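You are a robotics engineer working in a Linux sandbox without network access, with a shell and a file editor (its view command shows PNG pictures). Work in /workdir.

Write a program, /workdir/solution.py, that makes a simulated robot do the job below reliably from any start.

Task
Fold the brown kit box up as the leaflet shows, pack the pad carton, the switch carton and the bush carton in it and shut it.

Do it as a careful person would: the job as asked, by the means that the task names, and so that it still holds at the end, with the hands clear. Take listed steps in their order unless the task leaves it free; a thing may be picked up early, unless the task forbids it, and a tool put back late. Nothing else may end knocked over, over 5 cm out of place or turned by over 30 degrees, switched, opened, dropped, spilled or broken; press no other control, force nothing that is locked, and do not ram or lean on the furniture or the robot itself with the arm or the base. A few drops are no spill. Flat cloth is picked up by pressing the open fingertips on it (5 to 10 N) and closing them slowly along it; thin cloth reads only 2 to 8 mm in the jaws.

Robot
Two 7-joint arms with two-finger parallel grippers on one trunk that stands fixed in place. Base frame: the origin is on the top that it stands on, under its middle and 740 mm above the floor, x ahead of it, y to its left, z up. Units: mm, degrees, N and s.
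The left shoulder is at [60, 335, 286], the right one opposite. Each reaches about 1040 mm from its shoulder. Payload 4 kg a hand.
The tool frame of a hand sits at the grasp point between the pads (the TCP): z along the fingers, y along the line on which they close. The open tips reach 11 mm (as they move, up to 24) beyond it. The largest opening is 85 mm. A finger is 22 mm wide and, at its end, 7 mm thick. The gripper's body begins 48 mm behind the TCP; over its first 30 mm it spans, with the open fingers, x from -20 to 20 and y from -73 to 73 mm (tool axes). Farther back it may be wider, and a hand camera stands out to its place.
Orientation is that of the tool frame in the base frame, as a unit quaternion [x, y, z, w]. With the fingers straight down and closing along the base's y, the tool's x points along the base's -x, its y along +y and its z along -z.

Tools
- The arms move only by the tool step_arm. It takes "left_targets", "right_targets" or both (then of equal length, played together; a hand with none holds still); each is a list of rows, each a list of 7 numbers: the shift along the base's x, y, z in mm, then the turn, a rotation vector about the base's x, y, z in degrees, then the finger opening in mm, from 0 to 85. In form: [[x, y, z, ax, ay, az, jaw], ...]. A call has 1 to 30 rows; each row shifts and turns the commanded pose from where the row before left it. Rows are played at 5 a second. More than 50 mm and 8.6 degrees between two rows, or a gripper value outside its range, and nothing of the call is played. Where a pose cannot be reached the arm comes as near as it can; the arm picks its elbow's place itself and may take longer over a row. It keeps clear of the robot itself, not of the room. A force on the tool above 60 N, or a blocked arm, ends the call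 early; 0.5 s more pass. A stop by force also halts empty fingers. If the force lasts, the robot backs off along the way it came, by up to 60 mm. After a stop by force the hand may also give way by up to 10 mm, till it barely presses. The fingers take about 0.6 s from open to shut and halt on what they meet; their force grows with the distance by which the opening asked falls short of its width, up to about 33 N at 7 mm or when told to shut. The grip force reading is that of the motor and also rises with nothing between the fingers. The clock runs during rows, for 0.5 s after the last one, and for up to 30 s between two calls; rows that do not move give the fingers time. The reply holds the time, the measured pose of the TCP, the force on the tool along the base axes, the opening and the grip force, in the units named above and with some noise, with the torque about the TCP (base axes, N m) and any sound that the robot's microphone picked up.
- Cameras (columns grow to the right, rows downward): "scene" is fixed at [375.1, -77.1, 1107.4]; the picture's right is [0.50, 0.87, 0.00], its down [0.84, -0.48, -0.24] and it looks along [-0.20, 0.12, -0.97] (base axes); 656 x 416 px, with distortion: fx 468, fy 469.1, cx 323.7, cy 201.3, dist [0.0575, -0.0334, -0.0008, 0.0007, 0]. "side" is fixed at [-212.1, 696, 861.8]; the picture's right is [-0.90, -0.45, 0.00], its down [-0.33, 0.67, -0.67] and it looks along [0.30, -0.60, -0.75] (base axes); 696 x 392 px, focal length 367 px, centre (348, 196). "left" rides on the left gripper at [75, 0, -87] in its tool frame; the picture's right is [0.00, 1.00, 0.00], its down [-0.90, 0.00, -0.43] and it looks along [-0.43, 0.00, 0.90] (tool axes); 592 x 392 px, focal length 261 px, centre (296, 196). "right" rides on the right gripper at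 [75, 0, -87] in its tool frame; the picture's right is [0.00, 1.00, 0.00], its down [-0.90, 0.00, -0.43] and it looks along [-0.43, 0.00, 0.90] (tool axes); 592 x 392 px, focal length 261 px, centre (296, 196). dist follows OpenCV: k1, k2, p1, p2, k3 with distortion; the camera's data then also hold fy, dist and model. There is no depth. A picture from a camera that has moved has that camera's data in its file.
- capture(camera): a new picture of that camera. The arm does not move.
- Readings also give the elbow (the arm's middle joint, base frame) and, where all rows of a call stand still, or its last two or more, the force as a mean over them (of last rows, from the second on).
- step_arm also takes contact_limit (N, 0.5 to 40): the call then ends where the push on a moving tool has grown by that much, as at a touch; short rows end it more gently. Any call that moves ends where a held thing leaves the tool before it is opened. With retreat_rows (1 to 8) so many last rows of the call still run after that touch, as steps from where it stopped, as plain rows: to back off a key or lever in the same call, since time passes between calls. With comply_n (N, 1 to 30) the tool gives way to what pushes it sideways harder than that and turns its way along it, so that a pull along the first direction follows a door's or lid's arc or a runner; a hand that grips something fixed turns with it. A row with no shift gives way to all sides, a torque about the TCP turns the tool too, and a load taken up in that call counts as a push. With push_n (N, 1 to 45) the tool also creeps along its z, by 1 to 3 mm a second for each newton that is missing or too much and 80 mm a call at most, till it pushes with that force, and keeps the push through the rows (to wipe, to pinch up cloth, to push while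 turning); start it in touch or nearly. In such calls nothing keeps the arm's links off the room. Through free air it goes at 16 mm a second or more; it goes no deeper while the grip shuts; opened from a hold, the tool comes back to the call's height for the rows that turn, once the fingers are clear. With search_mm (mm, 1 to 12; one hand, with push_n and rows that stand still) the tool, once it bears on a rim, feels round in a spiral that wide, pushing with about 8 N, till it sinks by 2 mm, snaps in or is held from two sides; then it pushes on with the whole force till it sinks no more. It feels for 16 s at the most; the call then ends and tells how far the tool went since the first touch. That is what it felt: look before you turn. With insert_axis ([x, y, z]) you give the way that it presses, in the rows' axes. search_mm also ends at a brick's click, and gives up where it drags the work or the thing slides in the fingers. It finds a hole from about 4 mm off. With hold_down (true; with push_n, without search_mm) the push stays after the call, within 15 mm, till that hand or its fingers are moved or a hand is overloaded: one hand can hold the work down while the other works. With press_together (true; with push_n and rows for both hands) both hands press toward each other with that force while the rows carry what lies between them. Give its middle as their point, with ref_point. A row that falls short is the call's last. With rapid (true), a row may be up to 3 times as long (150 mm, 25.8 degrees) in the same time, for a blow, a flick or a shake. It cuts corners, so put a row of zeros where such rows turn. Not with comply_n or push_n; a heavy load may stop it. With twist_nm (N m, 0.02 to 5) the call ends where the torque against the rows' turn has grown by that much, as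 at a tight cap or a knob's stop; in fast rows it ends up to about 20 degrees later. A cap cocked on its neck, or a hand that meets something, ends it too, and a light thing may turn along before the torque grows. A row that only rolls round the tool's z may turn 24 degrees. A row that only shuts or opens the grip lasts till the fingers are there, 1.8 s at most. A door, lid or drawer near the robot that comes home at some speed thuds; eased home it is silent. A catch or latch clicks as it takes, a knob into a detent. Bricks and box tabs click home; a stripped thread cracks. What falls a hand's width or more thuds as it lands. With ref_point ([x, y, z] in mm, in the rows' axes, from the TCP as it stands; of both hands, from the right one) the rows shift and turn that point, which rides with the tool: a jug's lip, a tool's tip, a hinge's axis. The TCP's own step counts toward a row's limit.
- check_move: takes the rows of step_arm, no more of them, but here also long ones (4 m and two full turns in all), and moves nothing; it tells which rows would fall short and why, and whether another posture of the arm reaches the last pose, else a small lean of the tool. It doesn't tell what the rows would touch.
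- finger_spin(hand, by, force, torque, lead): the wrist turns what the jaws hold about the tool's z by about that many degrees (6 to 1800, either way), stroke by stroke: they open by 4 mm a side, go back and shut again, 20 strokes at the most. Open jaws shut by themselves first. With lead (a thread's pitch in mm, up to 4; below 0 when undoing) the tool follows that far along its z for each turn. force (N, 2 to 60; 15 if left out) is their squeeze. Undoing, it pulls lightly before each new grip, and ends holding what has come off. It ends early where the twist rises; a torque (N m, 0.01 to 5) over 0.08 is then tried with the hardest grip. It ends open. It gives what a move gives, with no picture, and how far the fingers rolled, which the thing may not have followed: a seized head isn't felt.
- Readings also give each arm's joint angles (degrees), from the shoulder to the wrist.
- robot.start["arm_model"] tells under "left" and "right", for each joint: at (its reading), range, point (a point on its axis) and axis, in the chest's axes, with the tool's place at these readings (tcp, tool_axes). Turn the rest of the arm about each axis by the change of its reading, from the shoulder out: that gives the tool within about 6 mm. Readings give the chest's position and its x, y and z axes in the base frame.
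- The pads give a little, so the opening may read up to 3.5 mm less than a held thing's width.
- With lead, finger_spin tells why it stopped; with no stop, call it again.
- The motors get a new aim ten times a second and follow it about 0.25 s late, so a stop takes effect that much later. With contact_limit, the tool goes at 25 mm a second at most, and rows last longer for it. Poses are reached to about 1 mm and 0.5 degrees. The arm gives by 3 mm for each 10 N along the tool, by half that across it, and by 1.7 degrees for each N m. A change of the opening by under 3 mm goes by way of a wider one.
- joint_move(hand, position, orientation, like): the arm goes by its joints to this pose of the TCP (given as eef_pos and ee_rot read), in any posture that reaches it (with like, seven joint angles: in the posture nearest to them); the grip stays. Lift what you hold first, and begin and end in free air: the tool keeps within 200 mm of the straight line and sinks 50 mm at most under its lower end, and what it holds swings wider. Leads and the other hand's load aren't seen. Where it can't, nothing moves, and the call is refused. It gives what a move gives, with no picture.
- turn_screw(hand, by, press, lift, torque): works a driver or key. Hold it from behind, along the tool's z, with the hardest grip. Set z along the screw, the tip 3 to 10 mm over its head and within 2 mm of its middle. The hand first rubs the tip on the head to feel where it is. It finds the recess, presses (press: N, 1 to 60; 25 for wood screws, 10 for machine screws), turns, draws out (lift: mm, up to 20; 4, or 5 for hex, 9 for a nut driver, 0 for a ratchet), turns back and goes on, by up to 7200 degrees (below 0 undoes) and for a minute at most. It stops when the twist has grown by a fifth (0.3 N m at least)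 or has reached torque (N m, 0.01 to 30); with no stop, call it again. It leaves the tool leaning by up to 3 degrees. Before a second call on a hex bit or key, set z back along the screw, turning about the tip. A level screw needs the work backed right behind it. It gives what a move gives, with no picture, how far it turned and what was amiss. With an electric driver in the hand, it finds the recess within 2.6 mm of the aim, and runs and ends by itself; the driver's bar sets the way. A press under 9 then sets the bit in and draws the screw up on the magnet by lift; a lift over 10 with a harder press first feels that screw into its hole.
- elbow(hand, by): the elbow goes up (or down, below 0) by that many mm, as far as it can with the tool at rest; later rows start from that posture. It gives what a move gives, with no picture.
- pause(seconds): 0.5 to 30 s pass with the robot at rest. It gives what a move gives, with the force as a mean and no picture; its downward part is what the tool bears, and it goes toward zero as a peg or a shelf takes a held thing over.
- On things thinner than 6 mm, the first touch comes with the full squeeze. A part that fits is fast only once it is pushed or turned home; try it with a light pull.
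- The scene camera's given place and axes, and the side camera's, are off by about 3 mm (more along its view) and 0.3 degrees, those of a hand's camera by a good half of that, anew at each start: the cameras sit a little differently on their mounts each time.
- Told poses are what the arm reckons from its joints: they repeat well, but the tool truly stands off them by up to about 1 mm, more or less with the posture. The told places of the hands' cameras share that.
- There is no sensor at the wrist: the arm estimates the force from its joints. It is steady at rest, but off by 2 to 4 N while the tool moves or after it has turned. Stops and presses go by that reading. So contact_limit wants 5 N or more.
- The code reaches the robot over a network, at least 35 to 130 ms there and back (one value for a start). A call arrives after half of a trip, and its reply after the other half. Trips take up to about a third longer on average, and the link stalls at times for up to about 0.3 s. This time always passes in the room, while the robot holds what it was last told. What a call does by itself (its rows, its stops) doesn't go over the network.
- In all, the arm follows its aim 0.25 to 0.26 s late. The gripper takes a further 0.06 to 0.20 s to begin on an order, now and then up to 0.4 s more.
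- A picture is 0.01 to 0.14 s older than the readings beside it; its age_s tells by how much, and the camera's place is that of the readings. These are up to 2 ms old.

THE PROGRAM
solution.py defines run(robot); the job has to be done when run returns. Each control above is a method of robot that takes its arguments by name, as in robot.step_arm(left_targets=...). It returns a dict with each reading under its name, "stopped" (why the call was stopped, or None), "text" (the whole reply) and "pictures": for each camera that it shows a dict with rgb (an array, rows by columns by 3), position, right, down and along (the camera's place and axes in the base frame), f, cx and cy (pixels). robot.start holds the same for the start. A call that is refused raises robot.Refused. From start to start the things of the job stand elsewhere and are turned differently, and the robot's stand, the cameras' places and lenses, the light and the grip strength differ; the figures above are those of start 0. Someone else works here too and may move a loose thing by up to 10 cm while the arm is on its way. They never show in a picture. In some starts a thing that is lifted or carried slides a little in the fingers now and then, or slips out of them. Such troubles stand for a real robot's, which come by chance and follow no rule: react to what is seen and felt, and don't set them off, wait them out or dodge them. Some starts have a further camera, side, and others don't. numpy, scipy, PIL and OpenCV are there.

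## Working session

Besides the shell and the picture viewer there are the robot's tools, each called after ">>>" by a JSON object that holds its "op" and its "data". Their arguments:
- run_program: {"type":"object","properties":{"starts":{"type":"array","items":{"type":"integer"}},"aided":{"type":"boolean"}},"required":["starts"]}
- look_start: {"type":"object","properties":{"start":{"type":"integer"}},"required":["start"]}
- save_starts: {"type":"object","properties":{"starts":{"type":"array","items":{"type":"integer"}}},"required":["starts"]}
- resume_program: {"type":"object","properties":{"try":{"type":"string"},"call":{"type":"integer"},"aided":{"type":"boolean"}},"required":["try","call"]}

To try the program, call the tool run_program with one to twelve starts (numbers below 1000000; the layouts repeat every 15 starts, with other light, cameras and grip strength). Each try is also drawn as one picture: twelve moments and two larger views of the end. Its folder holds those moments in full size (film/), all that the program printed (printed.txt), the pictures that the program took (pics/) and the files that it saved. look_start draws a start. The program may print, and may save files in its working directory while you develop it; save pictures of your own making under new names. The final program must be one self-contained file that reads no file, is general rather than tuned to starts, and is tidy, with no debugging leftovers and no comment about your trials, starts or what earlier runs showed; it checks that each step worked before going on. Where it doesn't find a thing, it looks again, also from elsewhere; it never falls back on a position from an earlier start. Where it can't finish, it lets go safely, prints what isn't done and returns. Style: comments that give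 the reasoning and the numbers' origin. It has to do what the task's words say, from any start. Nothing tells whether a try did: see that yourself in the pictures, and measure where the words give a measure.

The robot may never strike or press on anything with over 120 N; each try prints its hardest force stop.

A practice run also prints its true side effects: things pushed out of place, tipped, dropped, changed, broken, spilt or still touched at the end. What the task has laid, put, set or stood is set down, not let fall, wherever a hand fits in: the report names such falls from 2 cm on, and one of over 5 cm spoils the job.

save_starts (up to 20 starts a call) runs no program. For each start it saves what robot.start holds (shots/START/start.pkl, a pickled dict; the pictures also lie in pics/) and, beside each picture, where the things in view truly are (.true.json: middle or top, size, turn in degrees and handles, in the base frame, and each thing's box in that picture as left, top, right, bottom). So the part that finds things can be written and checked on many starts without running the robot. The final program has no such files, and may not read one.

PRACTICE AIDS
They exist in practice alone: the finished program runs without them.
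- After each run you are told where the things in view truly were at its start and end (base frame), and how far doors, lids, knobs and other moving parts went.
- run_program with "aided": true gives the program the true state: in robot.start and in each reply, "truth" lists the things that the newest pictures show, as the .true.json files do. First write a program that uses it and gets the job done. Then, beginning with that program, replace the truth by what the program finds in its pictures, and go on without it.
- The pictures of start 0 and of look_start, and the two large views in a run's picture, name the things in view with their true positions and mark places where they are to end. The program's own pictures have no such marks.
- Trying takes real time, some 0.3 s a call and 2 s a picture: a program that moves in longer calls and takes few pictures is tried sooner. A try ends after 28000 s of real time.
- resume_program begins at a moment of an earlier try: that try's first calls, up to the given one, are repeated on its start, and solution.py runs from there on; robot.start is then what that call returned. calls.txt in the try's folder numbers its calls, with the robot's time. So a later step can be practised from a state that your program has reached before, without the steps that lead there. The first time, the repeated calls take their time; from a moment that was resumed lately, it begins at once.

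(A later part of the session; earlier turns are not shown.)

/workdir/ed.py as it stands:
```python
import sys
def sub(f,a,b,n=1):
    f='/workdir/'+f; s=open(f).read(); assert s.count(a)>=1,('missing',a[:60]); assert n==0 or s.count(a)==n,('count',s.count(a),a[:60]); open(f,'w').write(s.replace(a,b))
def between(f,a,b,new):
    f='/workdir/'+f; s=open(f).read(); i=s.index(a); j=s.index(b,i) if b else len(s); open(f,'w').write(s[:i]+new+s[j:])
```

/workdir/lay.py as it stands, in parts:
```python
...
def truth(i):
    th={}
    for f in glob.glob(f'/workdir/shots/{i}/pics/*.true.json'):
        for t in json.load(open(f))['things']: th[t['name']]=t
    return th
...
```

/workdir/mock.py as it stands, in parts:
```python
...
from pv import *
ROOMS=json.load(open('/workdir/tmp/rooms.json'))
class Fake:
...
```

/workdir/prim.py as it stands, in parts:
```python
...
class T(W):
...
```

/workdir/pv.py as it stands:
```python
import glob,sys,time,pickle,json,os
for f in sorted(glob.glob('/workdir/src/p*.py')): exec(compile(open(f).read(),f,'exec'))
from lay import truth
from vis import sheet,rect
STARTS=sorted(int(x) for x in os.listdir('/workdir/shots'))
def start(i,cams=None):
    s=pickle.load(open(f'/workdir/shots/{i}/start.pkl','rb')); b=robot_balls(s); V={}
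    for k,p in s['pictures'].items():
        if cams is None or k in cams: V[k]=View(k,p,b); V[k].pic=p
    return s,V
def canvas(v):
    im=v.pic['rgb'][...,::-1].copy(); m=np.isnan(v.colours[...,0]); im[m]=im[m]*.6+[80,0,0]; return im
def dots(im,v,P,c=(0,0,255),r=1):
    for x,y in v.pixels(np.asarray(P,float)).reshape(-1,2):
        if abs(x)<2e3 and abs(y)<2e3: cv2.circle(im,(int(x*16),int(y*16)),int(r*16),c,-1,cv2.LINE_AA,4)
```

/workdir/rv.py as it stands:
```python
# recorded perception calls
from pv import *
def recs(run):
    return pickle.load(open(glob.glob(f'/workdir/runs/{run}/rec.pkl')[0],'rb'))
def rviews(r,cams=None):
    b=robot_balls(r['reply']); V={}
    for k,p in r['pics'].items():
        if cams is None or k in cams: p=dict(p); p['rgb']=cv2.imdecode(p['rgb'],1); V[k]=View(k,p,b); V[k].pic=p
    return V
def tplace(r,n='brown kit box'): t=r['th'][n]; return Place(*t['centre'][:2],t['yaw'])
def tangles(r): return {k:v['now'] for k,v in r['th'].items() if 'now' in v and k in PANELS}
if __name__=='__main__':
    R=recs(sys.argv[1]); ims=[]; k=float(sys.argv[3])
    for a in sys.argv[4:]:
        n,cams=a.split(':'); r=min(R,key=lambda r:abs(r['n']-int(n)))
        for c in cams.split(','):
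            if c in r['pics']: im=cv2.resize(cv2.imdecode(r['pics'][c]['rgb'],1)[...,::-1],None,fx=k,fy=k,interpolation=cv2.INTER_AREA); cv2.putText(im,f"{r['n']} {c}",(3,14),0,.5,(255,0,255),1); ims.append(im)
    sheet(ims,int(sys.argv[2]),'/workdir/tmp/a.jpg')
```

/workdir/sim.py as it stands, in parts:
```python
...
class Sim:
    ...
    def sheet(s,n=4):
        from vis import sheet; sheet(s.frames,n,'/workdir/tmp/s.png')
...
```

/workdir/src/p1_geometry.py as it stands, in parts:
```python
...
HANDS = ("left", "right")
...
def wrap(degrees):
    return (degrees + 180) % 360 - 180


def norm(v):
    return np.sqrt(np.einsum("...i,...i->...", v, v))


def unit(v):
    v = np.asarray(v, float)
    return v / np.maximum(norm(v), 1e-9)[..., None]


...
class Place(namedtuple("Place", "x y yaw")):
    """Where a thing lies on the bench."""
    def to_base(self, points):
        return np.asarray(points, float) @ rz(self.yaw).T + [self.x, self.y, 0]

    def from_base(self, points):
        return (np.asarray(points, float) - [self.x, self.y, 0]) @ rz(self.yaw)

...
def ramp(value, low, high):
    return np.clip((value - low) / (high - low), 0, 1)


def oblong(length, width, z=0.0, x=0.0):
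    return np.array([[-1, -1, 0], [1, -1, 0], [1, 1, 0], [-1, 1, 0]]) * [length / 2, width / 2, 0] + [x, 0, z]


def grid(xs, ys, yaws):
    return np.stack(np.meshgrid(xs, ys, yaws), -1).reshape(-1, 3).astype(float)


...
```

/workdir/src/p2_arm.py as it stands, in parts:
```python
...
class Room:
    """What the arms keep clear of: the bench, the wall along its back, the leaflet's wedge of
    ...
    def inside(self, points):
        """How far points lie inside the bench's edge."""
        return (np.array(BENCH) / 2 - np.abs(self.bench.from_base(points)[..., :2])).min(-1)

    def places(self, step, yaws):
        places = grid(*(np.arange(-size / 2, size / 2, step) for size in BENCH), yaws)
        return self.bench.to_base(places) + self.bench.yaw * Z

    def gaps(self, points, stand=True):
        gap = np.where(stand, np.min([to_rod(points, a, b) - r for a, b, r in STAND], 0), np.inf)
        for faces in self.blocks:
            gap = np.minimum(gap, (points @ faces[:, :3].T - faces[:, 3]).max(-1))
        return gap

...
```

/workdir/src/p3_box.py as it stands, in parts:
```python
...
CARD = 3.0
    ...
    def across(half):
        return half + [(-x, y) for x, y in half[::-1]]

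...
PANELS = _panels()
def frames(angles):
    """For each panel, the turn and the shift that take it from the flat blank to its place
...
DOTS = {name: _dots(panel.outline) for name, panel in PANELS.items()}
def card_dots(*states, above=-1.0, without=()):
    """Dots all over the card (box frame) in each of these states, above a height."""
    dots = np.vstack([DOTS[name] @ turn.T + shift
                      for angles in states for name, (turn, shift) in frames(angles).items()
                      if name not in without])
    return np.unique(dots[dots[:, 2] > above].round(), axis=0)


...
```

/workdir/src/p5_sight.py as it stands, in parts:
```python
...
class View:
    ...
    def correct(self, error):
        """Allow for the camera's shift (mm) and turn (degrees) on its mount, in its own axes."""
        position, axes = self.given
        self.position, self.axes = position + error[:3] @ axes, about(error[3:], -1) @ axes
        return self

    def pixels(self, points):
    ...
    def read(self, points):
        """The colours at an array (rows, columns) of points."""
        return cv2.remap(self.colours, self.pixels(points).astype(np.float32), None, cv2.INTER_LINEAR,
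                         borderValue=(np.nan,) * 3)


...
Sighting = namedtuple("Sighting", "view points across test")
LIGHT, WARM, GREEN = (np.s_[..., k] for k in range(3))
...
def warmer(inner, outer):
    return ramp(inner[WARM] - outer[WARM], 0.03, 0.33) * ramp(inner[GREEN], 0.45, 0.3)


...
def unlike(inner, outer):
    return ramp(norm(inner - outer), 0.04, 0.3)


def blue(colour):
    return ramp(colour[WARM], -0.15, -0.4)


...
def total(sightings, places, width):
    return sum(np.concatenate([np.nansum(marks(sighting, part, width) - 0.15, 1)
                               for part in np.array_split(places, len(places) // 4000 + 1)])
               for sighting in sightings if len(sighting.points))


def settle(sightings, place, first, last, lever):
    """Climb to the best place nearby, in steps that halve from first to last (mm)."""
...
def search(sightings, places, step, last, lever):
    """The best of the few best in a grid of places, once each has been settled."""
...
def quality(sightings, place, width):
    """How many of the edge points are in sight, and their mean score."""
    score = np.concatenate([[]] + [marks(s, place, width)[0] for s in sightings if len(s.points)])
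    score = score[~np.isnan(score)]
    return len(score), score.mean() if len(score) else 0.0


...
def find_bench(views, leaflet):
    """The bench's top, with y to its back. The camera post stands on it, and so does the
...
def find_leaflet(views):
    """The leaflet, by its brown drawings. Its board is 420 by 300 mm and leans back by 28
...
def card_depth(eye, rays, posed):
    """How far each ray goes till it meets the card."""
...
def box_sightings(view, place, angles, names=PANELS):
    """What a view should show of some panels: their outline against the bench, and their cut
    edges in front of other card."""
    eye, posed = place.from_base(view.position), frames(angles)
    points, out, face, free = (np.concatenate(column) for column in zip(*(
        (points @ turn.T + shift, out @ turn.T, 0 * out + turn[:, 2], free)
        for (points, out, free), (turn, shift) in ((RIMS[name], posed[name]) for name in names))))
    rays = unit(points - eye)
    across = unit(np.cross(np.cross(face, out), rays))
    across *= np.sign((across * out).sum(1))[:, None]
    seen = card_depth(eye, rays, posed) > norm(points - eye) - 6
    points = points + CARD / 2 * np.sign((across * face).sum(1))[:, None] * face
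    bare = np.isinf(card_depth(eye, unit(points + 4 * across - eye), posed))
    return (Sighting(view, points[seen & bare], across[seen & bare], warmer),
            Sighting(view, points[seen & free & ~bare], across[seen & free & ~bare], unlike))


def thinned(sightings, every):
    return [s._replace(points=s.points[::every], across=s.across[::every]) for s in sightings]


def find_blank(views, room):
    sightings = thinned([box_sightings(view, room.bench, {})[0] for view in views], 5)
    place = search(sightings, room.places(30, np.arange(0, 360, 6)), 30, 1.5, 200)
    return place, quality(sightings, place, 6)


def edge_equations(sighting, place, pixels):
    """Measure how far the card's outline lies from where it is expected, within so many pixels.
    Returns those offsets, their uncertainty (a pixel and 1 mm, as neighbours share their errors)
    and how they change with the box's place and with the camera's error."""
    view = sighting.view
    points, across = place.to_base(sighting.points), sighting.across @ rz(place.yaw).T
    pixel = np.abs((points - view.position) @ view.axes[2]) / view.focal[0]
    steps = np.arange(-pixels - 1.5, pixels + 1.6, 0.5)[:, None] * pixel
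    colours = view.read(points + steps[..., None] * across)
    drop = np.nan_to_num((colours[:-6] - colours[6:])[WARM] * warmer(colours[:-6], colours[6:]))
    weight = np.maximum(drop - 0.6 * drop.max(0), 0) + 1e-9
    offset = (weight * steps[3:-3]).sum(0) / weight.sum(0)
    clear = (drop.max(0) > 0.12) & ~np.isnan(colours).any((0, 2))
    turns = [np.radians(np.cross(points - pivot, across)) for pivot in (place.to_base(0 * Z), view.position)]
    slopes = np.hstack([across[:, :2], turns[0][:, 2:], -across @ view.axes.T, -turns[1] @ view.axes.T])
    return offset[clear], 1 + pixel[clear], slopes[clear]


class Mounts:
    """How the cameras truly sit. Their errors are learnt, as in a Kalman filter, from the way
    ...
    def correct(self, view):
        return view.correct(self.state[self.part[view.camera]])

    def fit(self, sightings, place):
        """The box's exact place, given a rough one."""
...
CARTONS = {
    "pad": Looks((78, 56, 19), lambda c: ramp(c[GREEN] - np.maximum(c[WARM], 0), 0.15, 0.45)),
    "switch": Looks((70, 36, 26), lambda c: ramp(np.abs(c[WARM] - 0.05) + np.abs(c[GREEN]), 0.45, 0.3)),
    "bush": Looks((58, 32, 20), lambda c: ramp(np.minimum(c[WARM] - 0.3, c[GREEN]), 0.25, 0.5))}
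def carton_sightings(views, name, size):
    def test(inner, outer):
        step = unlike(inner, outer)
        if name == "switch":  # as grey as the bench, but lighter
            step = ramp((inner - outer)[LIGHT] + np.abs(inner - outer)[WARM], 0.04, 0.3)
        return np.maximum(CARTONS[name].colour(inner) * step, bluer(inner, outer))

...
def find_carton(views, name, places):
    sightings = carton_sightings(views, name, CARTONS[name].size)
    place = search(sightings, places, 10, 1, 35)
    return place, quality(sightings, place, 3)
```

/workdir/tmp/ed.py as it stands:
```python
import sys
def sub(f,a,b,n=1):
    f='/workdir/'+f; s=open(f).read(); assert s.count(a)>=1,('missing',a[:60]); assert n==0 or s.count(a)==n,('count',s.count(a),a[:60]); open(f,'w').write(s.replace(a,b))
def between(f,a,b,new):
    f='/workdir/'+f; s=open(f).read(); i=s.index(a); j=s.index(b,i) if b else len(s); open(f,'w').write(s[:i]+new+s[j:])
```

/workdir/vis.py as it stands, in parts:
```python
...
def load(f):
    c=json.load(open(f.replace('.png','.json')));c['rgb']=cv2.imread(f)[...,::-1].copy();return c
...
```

```bash
cd /workdir && cat > ov.py <<'E'
# overlay: ov.py scale run:n:cam,cam[:name=angle] ...
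from rv import *
ims=[];k=float(sys.argv[1])
for a in sys.argv[2:]:
    run,n,cams,*ex=a.split(':'); R=recs(run); r=min(R,key=lambda r:abs(r['n']-int(n))); V=rviews(r); M=Mounts(list(V)); P=tplace(r); A={**r['angles'],**tangles(r)}
    P=M.fit([s for v in V.values() for s in box_sightings(v,P,A)],P)
    for e in ex: A[e.split('=')[0]]=float(e.split('=')[1])
    for c in cams.split(','):
        v=M.correct(V[c]); im=cv2.resize(canvas(v),None,fx=k,fy=k,interpolation=cv2.INTER_CUBIC)
        for s,col in zip(box_sightings(v,P,A),((0,0,255),(0,255,0))):
            for x,y in (v.pixels(P.to_base(s.points))+.5)*k-.5:
                if abs(x)<3e3 and abs(y)<3e3: cv2.circle(im,(int(x),int(y)),1,col,-1)
        ims.append(im)
sheet(ims,min(len(ims),3 if k<.9 else 2),'tmp/a.jpg')
E
./py ov.py 1.1 037_start9:155:right,left
```

```text
(no output)
```

View /workdir/tmp/a.jpg

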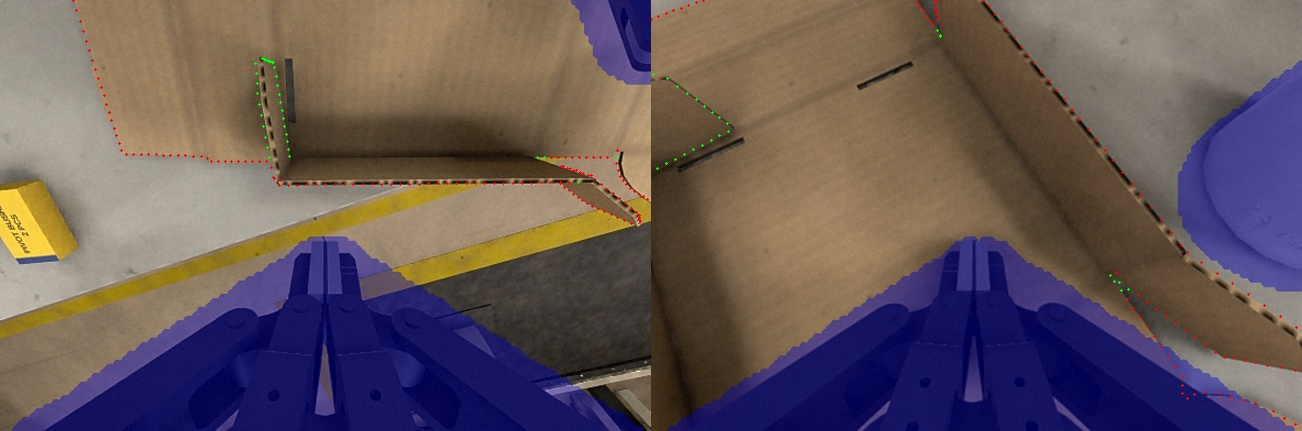

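```bash
cd /workdir && ./py -c "
from rv import *
for run in('037_start9','037_start11'): print([(r['n'],list(r['args'][0])[0]) for r in recs(run) if r['kind']=='gauge' and list(r['args'][0])[0] in('flap','right side')])"; ./py ov.py .7 037_start9:401:left,right,scene 037_start9:43:left 037_start11:79:left,right
```

```text
[(43, 'right side'), (57, 'right side'), (396, 'flap'), (410, 'flap')]
[(79, 'right side'), (93, 'right side'), (374, 'flap'), (388, 'flap')]
```

View /workdir/tmp/a.jpg

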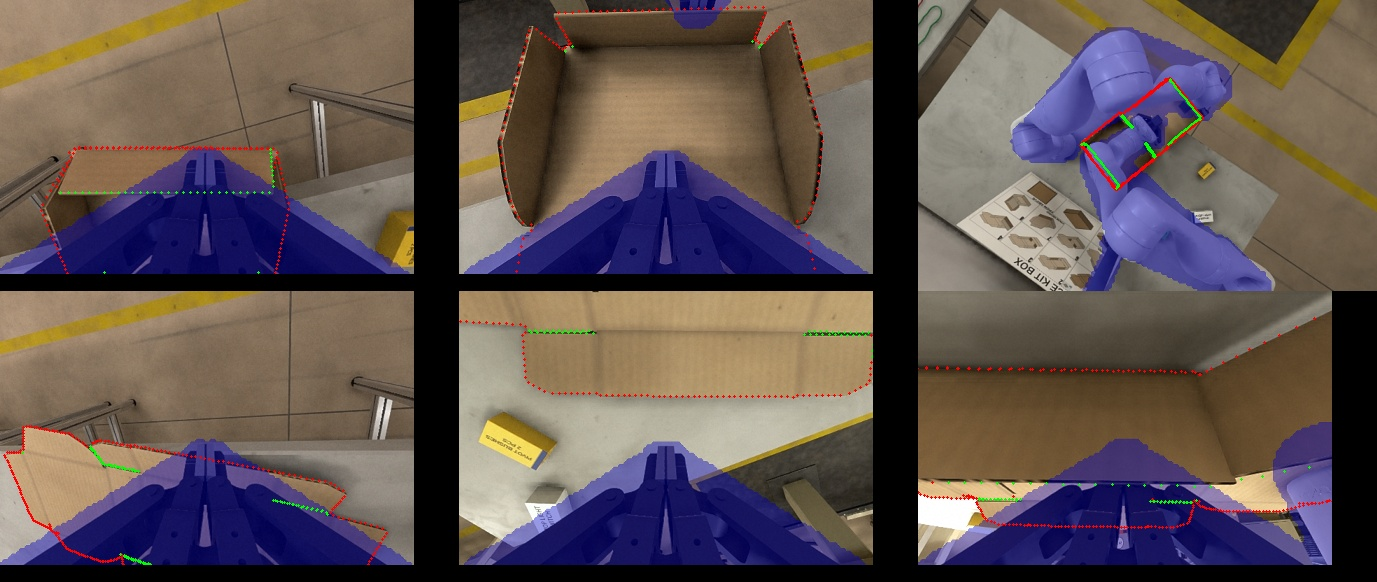

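```bash
cd /workdir && cat > tmp/e1.py <<'E'
from ed import *
sub('src/p5_sight.py','''def blue(colour):''','''def card_edge(inner, outer):
    return np.maximum(warmer(inner, outer), unlike(inner, outer) * ramp(inner[WARM], 0.15, 0.35))


def blue(colour):''')
sub('src/p5_sight.py','''    return (Sighting(view, points[seen & bare], across[seen & bare], warmer),
            Sighting(view, points[seen & free & ~bare], across[seen & free & ~bare], unlike))
''','''    x, y, _ = (points - rays * (points[:, 2:] - CARD) / np.minimum(rays[:, 2:], -1e-3)).T
    free = free & ~bare & ~((np.abs(np.abs(x) - 53) < 22) & (np.abs(y + 80) < 6))  # a slot would mislead
    return (Sighting(view, points[seen & bare], across[seen & bare], warmer),
            Sighting(view, points[seen & free], across[seen & free], card_edge))
''')
sub('src/p5_sight.py','''def edge_equations(''','''def family(name):
    return [name] + [kin for child, panel in PANELS.items() if panel.parent == name for kin in family(child)]


def firm_panels(angles, doubtful=()):
    """The panels that tell where the box is: those that are flat or stand square."""
    loose = [name for name in PANELS if angles.get(name) and ("ear" in name or abs(angles[name] - 90) > 8)]
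    return [name for name in PANELS if not any(name in family(other) for other in [*loose, *doubtful])]


def track(sightings, place, step, lever):
    """Where a thing now is that lay at a place: close by, unless it fits far better within the
    100 mm by which someone may have moved it."""
    near = settle(sightings, place, step / 3, step / 10, lever)
    shifts = np.arange(-130, 131, step)
    turn = np.degrees(step / lever)
    far = search(thinned(sightings, int(lever / 50) + 1), place + grid(shifts, shifts, turn * np.arange(-6, 7)),
                 step, step / 10, lever)
    scores = total(sightings, np.array([near, far]), step / 5) + np.zeros(2)
    return far if scores[1] > 1.2 * max(scores[0], 0) + lever / 8 else near


def crease_scores(views, place, angles, states):
    """How well the pictures agree with each of some states of a few creases. Near cameras count most."""
    names = {kin for name in states[0] for kin in family(name)
             if kin in states[0] or not ("ear" in kin and angles.get(kin))}
    middle = place.to_base(PANELS[min(states[0])].pivot)
    return np.array([sum(
        min(1, 300 / norm(view.position - middle)) * np.sum(total([s._replace(test=card_edge)], np.array([place]), 1.2))
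        for view in views for s in box_sightings(view, place, {**angles, **state}, sorted(names))) for state in states])


def edge_equations(''')
E
./py tmp/e1.py; cat > tmp/p2.py <<'E'
from rv import *
from multiprocessing import Pool
def f(a):
    run,cams=a; out=[]; last=None; M=Mounts(cams); t0=time.time()
    for r in recs(run):
        if r['kind'] not in('box','gauge') or r['n']==last and r['kind']=='box': continue
        last=r['n']; V=[M.correct(v) for v in rviews(r,cams).values()]; P=tplace(r); A=dict(r['angles'])
        name=list(r['args'][0])[0] if r['kind']=='gauge' else 'flap' 
        if name=='lid' or A.get('lid'): break
        P=M.fit([s for v in V for s in box_sightings(v,P,A,firm_panels(A,[name]))],P)
        if r['kind']=='gauge':
            C=r['args'][1]; tot=crease_scores([M.correct(v) for v in V],P,A,[{name:c} for c in C]); k=tot.argmax(); ta=tangles(r); t=ta[name]+(ta.get('wall top',0) if name=='inner wall' else 0)
            second=tot[np.abs(C-C[k])>10].max()
            if abs(C[k]-t)>2.5 or tot[k]-second<9: out.append(f"{''.join(w[:2] for w in name.split())}{t:.0f}:{C[k]-t:+.0f}({tot[k]:.0f}/{second:.0f})"+(f"#{r['n']}" if abs(C[k]-t)>4 else ''))
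    print(run,len(cams),round(time.time()-t0),*out,flush=True)
Pool(2).map(f,[(r,c) for r in sys.argv[1:] for c in(('scene','left','right'),)],1)
E
./py tmp/p2.py 037_start9 037_start1 037_start11 036_start9 036_start0 036_start11
cat > tmp/p3.py <<'E'
from rv import *
from multiprocessing import Pool
ROOMS=json.load(open('/workdir/tmp/rooms.json'))
def f(a):
    run,cams=a; out=[]; last=None; M=Mounts(cams); t0=time.time(); pre=[]; E={}; Q=lambda q:'%d/%.2f'%q; I=lambda p:str(np.round(p).astype(int).tolist()).replace(' ','')
    D=lambda a,b:np.r_[a[0]-b[0],a[1]-b[1],wrap(a[2]-b[2])]
    for r in recs(run):
        if r['kind'] in('start','round'): pre+=list(rviews(r,HANDS if pre else cams).values()); continue
        if r['angles'].get('lid'): break
        V=[M.correct(v) for v in rviews(r,cams).values()]; A=r['angles']; P=tplace(r)
        if pre:
            V=pre[:len(cams)+2]+V; pre=[]; RM=ROOMS[str(int(run.split('start')[1])%15)]
            l,ql=find_leaflet(V); b,qb=find_bench(V,l); room=Room(b,l); x,qx=find_blank(V,room); x=M.fit([s for v in V for s in box_sightings(v,x,{})],x); V=[M.correct(v) for v in V]
            out+=[I(D(l,RM[1])),Q(ql),I(D(b,RM[0])),Q(qb),I(D(x,P)),Q(qx)]
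            for n in CARTONS: c,q=find_carton(V,n,room.places(12,np.arange(0,360,20))); out+=[n,I(D(c,tplace(r,n+' carton'))),Q(q)]
            out+=[round(time.time()-t0),'\n   ']
        elif r['kind']=='box' and r['n']!=last: last=r['n']; M.fit([s for v in V for s in box_sightings(v,P,A,firm_panels(A))],P)
        elif r['kind'] in('carton','cartons','find'):
            for n in r['args'][:1] or r['cartons']:
                if n+' carton' not in r['fresh']: continue
                p,size,z=r['cartons'][n]; S=carton_sightings(V,n,(*size[:2],size[2]+z)); T=tplace(r,n+' carton'); c=track(S,Place(*p),10,35); q=quality(S,c,2.5)
                E.setdefault((r['kind'],n),[]).append([norm(D(c,T)[:2]),abs(wrap(2*D(c,T)[2])/2),*q,r['n']])
    for k,e in E.items(): e=np.array(e); out+=[k[0][-1]+k[1],len(e),'%.1f/%.1f a%.0f n%d q%.2f#%d;'%(np.median(e[:,0]),e[:,0].max(),e[:,1].max(),e[:,2].min(),e[:,3].min(),e[e[:,0].argmax(),4])]
    print(run,len(cams),*out,flush=True)
Pool(2).map(f,[(r,c) for r in sys.argv[1:] for c in(('scene','left','right'),)],1)
E
./py tmp/p3.py 037_start9 037_start1 037_start11 037_start0
```

```text
037_start1 3 14 ribaea87:-1(16/9)
037_start9 3 16 risi91:-1(39/32) lesi88:+0(43/38) rifrea84:-0(14/7) ribaea87:+1(13/8) lewi95:+5(64/36)#351 fl22:+4(24/10)
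036_start9 3 8 risi91:-1(39/32) lesi90:-2(44/40) rifrea84:+0(14/7) lefrea85:-85(8/8)#228 inwa21:-3(30/3)
037_start11 3 16 lesi91:+1(51/48) risi24:-4(82/63) lebaea87:+1(12/8) ribaea85:+1(10/8) fl21:+7(19/10)#374
036_start0 3 8 lesi20:-0(57/50) rifrea94:-96(10/5)#233
036_start11 3 6 lesi91:-1(51/42) risi91:+1(30/30)
037_start9 3 [8,-8,0] 112/0.56 [0,-5,1] 216/0.55 [-1,-1,0] 311/0.50 pad [1,0,1] 127/1.00 switch [-1,0,2] 111/0.85 bush [-6,0,178] 130/0.58 40 
    spad 17 0.0/3.3 a3 n0 q0.00#313; sswitch 17 1.7/166.6 a43 n12 q0.44#125; sbush 17 3.7/8.3 a5 n0 q0.00#278; npad 2 1.2/2.4 a0 n24 q1.00#476; nswitch 2 3.0/3.3 a0 n26 q1.00#487; nbush 2 2.6/2.9 a0 n24 q0.97#518;
037_start1 3 [0,0,-3] 211/0.63 [-5,0,0] 252/0.72 [0,-1,0] 299/0.83 pad [-1,-1,0] 192/0.96 switch [-1,-1,1] 148/0.77 bush [3,-3,-1] 127/0.59 39 
    spad 19 1.7/110.7 a18 n0 q0.00#514; sswitch 19 2.4/3.7 a5 n0 q0.00#61; sbush 19 3.7/6.0 a5 n19 q0.46#269; npad 4 1.3/2.3 a3 n32 q0.97#82; nswitch 4 2.2/2.4 a3 n35 q0.73#88; nbush 4 1.7/2.7 a3 n24 q0.68#117;
037_start0 3 [8,-8,0] 101/0.58 [5,0,0] 201/0.78 [-2,0,-1] 197/0.65 pad [-2,0,1] 128/0.84 switch [-3,4,1] 89/0.67 bush [4,-2,1] 97/0.57 42 
    spad 6 1.7/19.6 a3 n0 q0.00#181; sswitch 6 1.7/4.7 a3 n0 q0.00#22; sbush 6 4.5/6.0 a3 n0 q0.00#181; npad 1 1.7/1.7 a0 n36 q0.99#92; dpad 1 0.2/0.2 a1 n43 q0.85#101; nswitch 2 1.8/1.9 a3 n26 q0.70#119; nbush 2 1.5/2.4 a0 n31 q0.68#130;
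037_start11 3 [0,0,-3] 247/0.68 [-5,0,0] 274/0.63 [-1,0,0] 368/0.67 pad [-1,-1,1] 154/0.87 switch [1,-3,-1] 112/0.71 bush [3,-3,-175] 123/0.52 43 
    spad 16 3.7/4.7 a5 n32 q0.71#251; sswitch 16 3.7/6.0 a11 n0 q0.00#199; sbush 16 2.4/4.7 a8 n0 q0.00#388; npad 2 1.1/1.7 a0 n55 q0.89#441; nswitch 2 1.3/1.7 a3 n38 q0.78#460; nbush 2 1.5/1.7 a0 n24 q0.81#480;
```

```bash
cd /workdir && cat > tmp/e1.py <<'E'
from ed import *
between('src/p5_sight.py','def track(','def edge_equations(','''def track(sightings, place, step, lever):
    """Where a thing now is that lay at a place: close by, unless it fits well, and far better,
    within the 100 mm by which someone may have moved it."""
    near = settle(sightings, place, step / 3, step / 25, lever)
    shifts, turns = np.arange(-130, 131, step), np.degrees(step / lever) * np.arange(-6, 7)
    far = search(thinned(sightings, lever // 50 + 1), place + grid(shifts, shifts, turns), step, step / 17, lever)
    scores = total(sightings, np.array([near, far]), step / 5) + np.zeros(2)
    better = scores[1] > 1.2 * max(scores[0], 0) + lever / 8
    return far if better and is_seen(sightings, far) else near


def is_seen(sightings, place):
    count, mean = quality(sightings, place, 3)
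    return count >= 16 and mean > 0.3 + 1.4 / np.sqrt(count)


def crease_scores(views, room, place, angles, states):
    """How well the pictures agree with each of some states of a few creases: the panels' edges
    speak for a state, bare bench where card should be against it. Near cameras count most."""
    def covered(inner, outer):
        return 0.15 - ramp(inner[WARM], 0.3, 0.15)

    names = sorted({kin for name in states[0] for kin in family(name)
                    if kin in states[0] or not ("ear" in kin and angles.get(kin))})
    scores = np.zeros(len(states))
    for k, state in enumerate(states):
        posed = frames({**angles, **state})
        faces = np.vstack([(0.7 * DOTS[name][::2] + 0.3 * DOTS[name].mean(0)) @ posed[name][0].T + posed[name][1]
                           for name in names])
        for view in views:
            outline, cuts = box_sightings(view, place, {**angles, **state}, names)
            rays = place.to_base(outline.points) - view.position
            # Beyond the bench lies the room's floor, which has nearly the card's colour.
            off = room.inside(view.position + rays * view.position[2] / np.maximum(-rays[:, 2:], 1)) < 0
            sightings = [cuts, Sighting(view, faces, 0 * faces, covered)] + [
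                Sighting(view, outline.points[part], outline.across[part], test)
                for part, test in ((~off, warmer), (off, card_edge))]
            weight = min(1, 300 / norm(view.position - place.to_base(faces.mean(0))))
            scores[k] += weight * total(sightings, np.array([place]), 1.2)[0]
    return scores


''')
sub('src/p5_sight.py','''        step = unlike(inner, outer)
''','''        step = 0.7 * unlike(inner, outer) + 0.3 * ramp(norm(inner - outer), 0.3, 0.9)
''')
sub('tmp/p2.py','crease_scores([M.correct(v) for v in V],P,','crease_scores([M.correct(v) for v in V],Room(*map(Place._make,json.load(open("tmp/rooms.json"))[str(int(run.split("start")[1])%15)])),P,')
sub('tmp/p3.py','''            l,ql=find_leaflet(V)''','''            M.fit([s for v in V for s in box_sightings(v,P,{})],P)
            if not os.environ.get('S'): continue
            l,ql=find_leaflet(V)''')
sub('tmp/p3.py','''                E.setdefault''','''                if norm(D(c,T)[:2])>5 or not is_seen(S,c) and q[0]>=16: out+=['!'+n,r['n'],I(D(c,T)),Q(q),Q(quality(S,T,3)),is_seen(S,c)]
                if is_seen(S,c): E.setdefault''')
sub('tmp/p3.py','S=carton_sightings(V,n','top=P.from_base([*p[:2],size[2]+z]); S=carton_sightings([v for v in V for e in [P.from_base(v.position)] if card_depth(e,unit(top-e)[None],frames(A))[0]>norm(top-e)],n')
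E
./py tmp/e1.py; ./py tmp/p2.py 037_start9 037_start1 037_start11 036_start9 036_start0 036_start11; ./py tmp/p3.py 037_start9 037_start1 037_start11 037_start0
```

```text
037_start9 3 17 lesi88:+0(39/33) rifrea84:-0(13/6) ribaea87:+1(13/7) lewi95:+5(62/31)#351 fl22:+4(24/10)
037_start1 3 19
036_start9 3 11 risi91:-1(32/24) lesi90:-2(41/35) rifrea84:+0(13/6) lefrea85:+1(8/3) inwa21:-5(19/-0)#256
037_start11 3 19 lesi91:+1(46/40) risi24:-4(71/54) lebaea87:+1(12/5) ribaea85:+1(10/5) riwi19:+3(17/4) fl21:+7(19/10)#374
036_start0 3 9 lesi20:-0(42/33) rifrea94:-96(10/5)#233 inwa18:-4(13/-2)
036_start11 3 8
037_start9 3 !bush 17 [-6,1,-1] 72/0.52 72/0.44 True !bush 62 [-5,2,-2] 19/0.66 17/0.51 True !switch 125 [-4,-5,-3] 5/0.57 0/0.00 False !bush 155 [-2,2,0] 43/0.53 42/0.61 False !bush 278 [-7,2,0] 34/0.50 36/0.30 False !bush 410 [-4,1,-1] 41/0.56 43/0.44 False spad 12 1.3/2.6 a1 n21 q0.83#453; sswitch 13 0.9/4.9 a5 n17 q0.78#410; sbush 9 4.7/6.0 a4 n19 q0.52#17; npad 2 2.0/2.1 a1 n24 q0.96#476; nswitch 2 2.1/2.1 a1 n26 q1.00#487; nbush 2 1.2/1.3 a0 n24 q0.82#506;
037_start1 3 !bush 17 [5,-2,-1] 72/0.58 72/0.46 True !bush 61 [3,0,-3] 19/0.48 18/0.39 False !bush 134 [3,-2,1] 24/0.54 24/0.46 False !bush 176 [2,-2,1] 24/0.55 24/0.46 False !bush 214 [2,-2,-1] 24/0.55 24/0.45 False !bush 233 [2,-3,1] 24/0.54 24/0.45 False !bush 269 [3,-3,2] 31/0.45 29/0.37 False !bush 279 [3,-3,1] 24/0.55 24/0.45 False !bush 297 [2,-2,0] 24/0.54 24/0.45 False !bush 341 [3,-3,1] 24/0.56 24/0.45 False !bush 375 [2,-2,1] 24/0.52 24/0.45 False !bush 396 [2,-3,1] 24/0.55 24/0.45 False !pad 453 [-4,6,-4] 12/0.83 9/0.77 False !bush 486 [2,-2,0] 24/0.53 24/0.45 False !bush 514 [3,-2,1] 24/0.55 24/0.45 False !bush 557 [0,-2,-1] 45/0.54 44/0.49 False !bush 578 [3,-2,1] 24/0.56 24/0.45 False !bush 600 [2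,-2,1] 24/0.54 24/0.45 False !pad 620 [-4,3,0] 14/0.99 9/1.00 False spad 14 2.1/2.6 a1 n32 q0.85#486; sswitch 16 2.5/3.7 a1 n26 q0.67#61; sbush 3 3.0/5.4 a1 n28 q0.58#17; npad 4 0.8/1.0 a1 n32 q0.87#82; nswitch 4 1.3/1.6 a1 n35 q0.74#600; nbush 4 0.5/2.7 a1 n24 q0.64#117;
037_start0 3 !bush 17 [5,-2,1] 48/0.51 47/0.44 True !bush 72 [3,-1,0] 24/0.56 24/0.48 False !bush 181 [-3,-5,1] 13/0.52 10/0.50 False spad 4 1.4/1.5 a1 n32 q0.63#22; sswitch 5 1.2/4.8 a2 n25 q0.63#22; sbush 3 4.9/5.0 a2 n37 q0.47#17; npad 1 0.4/0.4 a1 n36 q0.85#92; dpad 1 0.7/0.7 a1 n43 q0.76#101; nswitch 2 0.9/1.3 a1 n26 q0.65#119; nbush 2 1.5/2.2 a3 n32 q0.56#130;
037_start11 3 !switch 55 [-2,0,-4] 20/0.57 20/0.52 False !bush 153 [2,-2,1] 24/0.49 24/0.46 False !switch 199 [-2,-5,0] 26/0.69 26/0.62 True !bush 199 [2,-2,1] 24/0.53 24/0.47 False !switch 234 [-2,-5,0] 26/0.69 26/0.61 True !bush 234 [2,-2,1] 24/0.52 24/0.47 False !switch 251 [-3,-5,1] 26/0.68 26/0.62 True !bush 251 [2,-2,1] 24/0.51 24/0.46 False !switch 280 [-3,-5,0] 26/0.68 26/0.63 True !bush 280 [2,-2,1] 24/0.52 24/0.46 False !switch 319 [-3,-5,1] 26/0.68 26/0.63 True !bush 358 [2,-2,2] 24/0.51 24/0.46 False !switch 388 [-2,-2,-11] 18/0.53 18/0.45 False !switch 452 [-2,-5,0] 26/0.68 26/0.62 True !bush 452 [2,-2,1] 29/0.44 28/0.41 False !bush 471 [2,-2,1] 24/0.54 24/0.47 False !switch 491 [3,-2,0] 19/0.58 19/0.44 False spad 16 2.2/3.2 a1 n32 q0.59#433; sswitch 12 4.6/6.0 a4 n26 q0.65#319; sbush 4 1.9/3.3 a4 n27 q0.49#17; npad 2 0.7/0.8 a0 n54 q0.82#441; nswitch 2 0.7/0.7 a1 n38 q0.74#471; nbush 2 1.2/1.7 a1 n24 q0.81#491;
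```

```bash
cd /workdir && cat > tmp/d3.py <<'E'
from rv import *
ims=[]
for run,n,c,name in(('037_start1',134,'scene','bush'),('037_start11',199,'scene','switch'),('037_start1',117,'left','bush'),('037_start0',119,'left','switch'),('037_start9',518,'right','bush'),('037_start9',476,'left','pad')):
    r=min(recs(run),key=lambda r:abs(r['n']-n)); v=rviews(r,[c])[c]; T=tplace(r,name+' carton'); sz=CARTONS[name].size
    px=v.pixels(T.to_base(oblong(*sz))); m=px.mean(0); w=int(np.ptp(px,axis=0).max()*.9)
    im=cv2.getRectSubPix(np.ascontiguousarray(v.pic['rgb'][...,::-1]),(2*w,2*w),tuple(map(float,m))); im=cv2.resize(im,(230,230),interpolation=cv2.INTER_CUBIC)
    for x,y in (px-m+w)*115/w: cv2.circle(im,(int(x),int(y)),2,(0,0,255),-1)
    ims.append(im); print(name,r['th'][name+' carton'].get('size'),np.round(v.read(T.to_base([[[x*sz[0],sz[1]*.4,sz[2]] for x in(-.44,.3,.8)]]))[0],1).tolist())
sheet(ims,6,'tmp/a.jpg')
E
./py tmp/d3.py | sed -E 's/([0-9]\.[0-9]{2})[0-9]+/\1/g'
```

```text
bush [58.0, 32.0, 20.0] [[5.0, 0.80, 0.40], [4.90, 0.89, 0.5], [4.80, 0.30, 0.0]]
switch [70.0, 36.0, 26.0] [[5.0, 0.20, 0.10], [5.40, 0.10, 0.0], [5.0, 0.20, 0.10]]
bush [58.0, 32.0, 20.0] [[4.59, -0.0, -0.10], [5.09, 1.20, 0.80], [4.90, 0.30, 0.0]]
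switch [70.0, 36.0, 26.0] [[4.90, -0.20, -0.10], [5.59, 0.10, 0.0], [5.19, 0.20, 0.10]]
bush [58.0, 32.0, 20.0] [[4.19, -0.69, -0.30], [5.0, 1.20, 0.89], [4.0, 0.60, 0.10]]
pad [78.0, 56.0, 19.0] [[4.30, -0.5, 0.40], [4.90, -0.10, 0.80], [4.5, 0.5, 0.10]]
```

View /workdir/tmp/a.jpg

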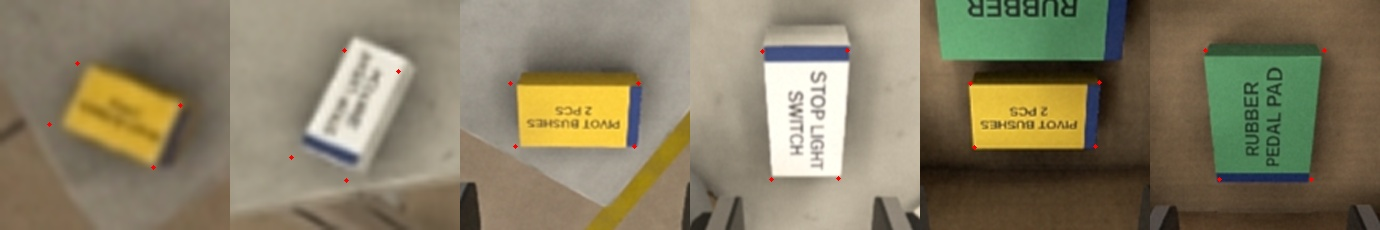

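```bash
cd /workdir && cat > tmp/d3.py <<'E'
from rv import *
ROOMS=json.load(open('/workdir/tmp/rooms.json')); o=[]
for i in STARTS:
    s,V=start(i); room=Room(*map(Place._make,ROOMS[str(i%15)])); t=truth(i)['brown kit box']; P=Place(*t['centre'][:2],t['yaw'])
    pts=room.places(25,[0])*[1,1,0]; card=P.to_base(card_dots({})); pts=pts[(cdist(pts,card).min(1)>25)&(room.gaps(pts)>30)&(room.inside(pts)>20)]
    for c,v in V.items():
        b=np.nanmedian(v.read(pts[None])[0],0); k=np.nanmedian(v.read(P.to_base(grid(range(-80,81,20),range(-180,300,20),[3]))[None])[0],0); o.append([*b,*(k-b)])
o=np.array(o); np.set_printoptions(suppress=True); print(np.nanpercentile(o,[0,3,15,50,85,97,100],axis=0).round(2))
for run in('037_start1','037_start9'):
  room=Room(*map(Place._make,ROOMS[run.split('start')[1]])); out=[]
  for r in recs(run)[::8]:
    v=rviews(r,['left'])['left']; pts=room.places(15,[0])*[1,1,0]; pts=pts[(cdist(pts,tplace(r).to_base(card_dots({}))).min(1)>25)&(room.gaps(pts)>30)&(room.inside(pts)>20)]
    c=v.read(pts[None])[0]; out.append('%.2f'%np.nanpercentile(c[:,1],30))
  print(*out)
E
./py tmp/d3.py 2>/dev/null
```

```text
[[ 4.73 -0.04 -0.04 -0.23  0.33  0.05]
 [ 4.81  0.    0.01 -0.19  0.33  0.05]
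 [ 4.92  0.03  0.02 -0.14  0.34  0.05]
 [ 5.03  0.11  0.05 -0.09  0.35  0.06]
 [ 5.19  0.17  0.07 -0.03  0.36  0.07]
 [ 5.28  0.21  0.1   0.02  0.36  0.07]
 [ 5.31  0.24  0.1   0.06  0.37  0.08]]
0.10 0.09 0.09 nan 0.09 0.08 0.11 0.09 0.09 0.09 0.09 0.09 0.09 0.09 0.09 0.09
0.11 0.09 0.11 0.45 0.11 0.11 0.09 0.09 0.09 0.12 0.09 0.09 nan 0.56 0.09
```

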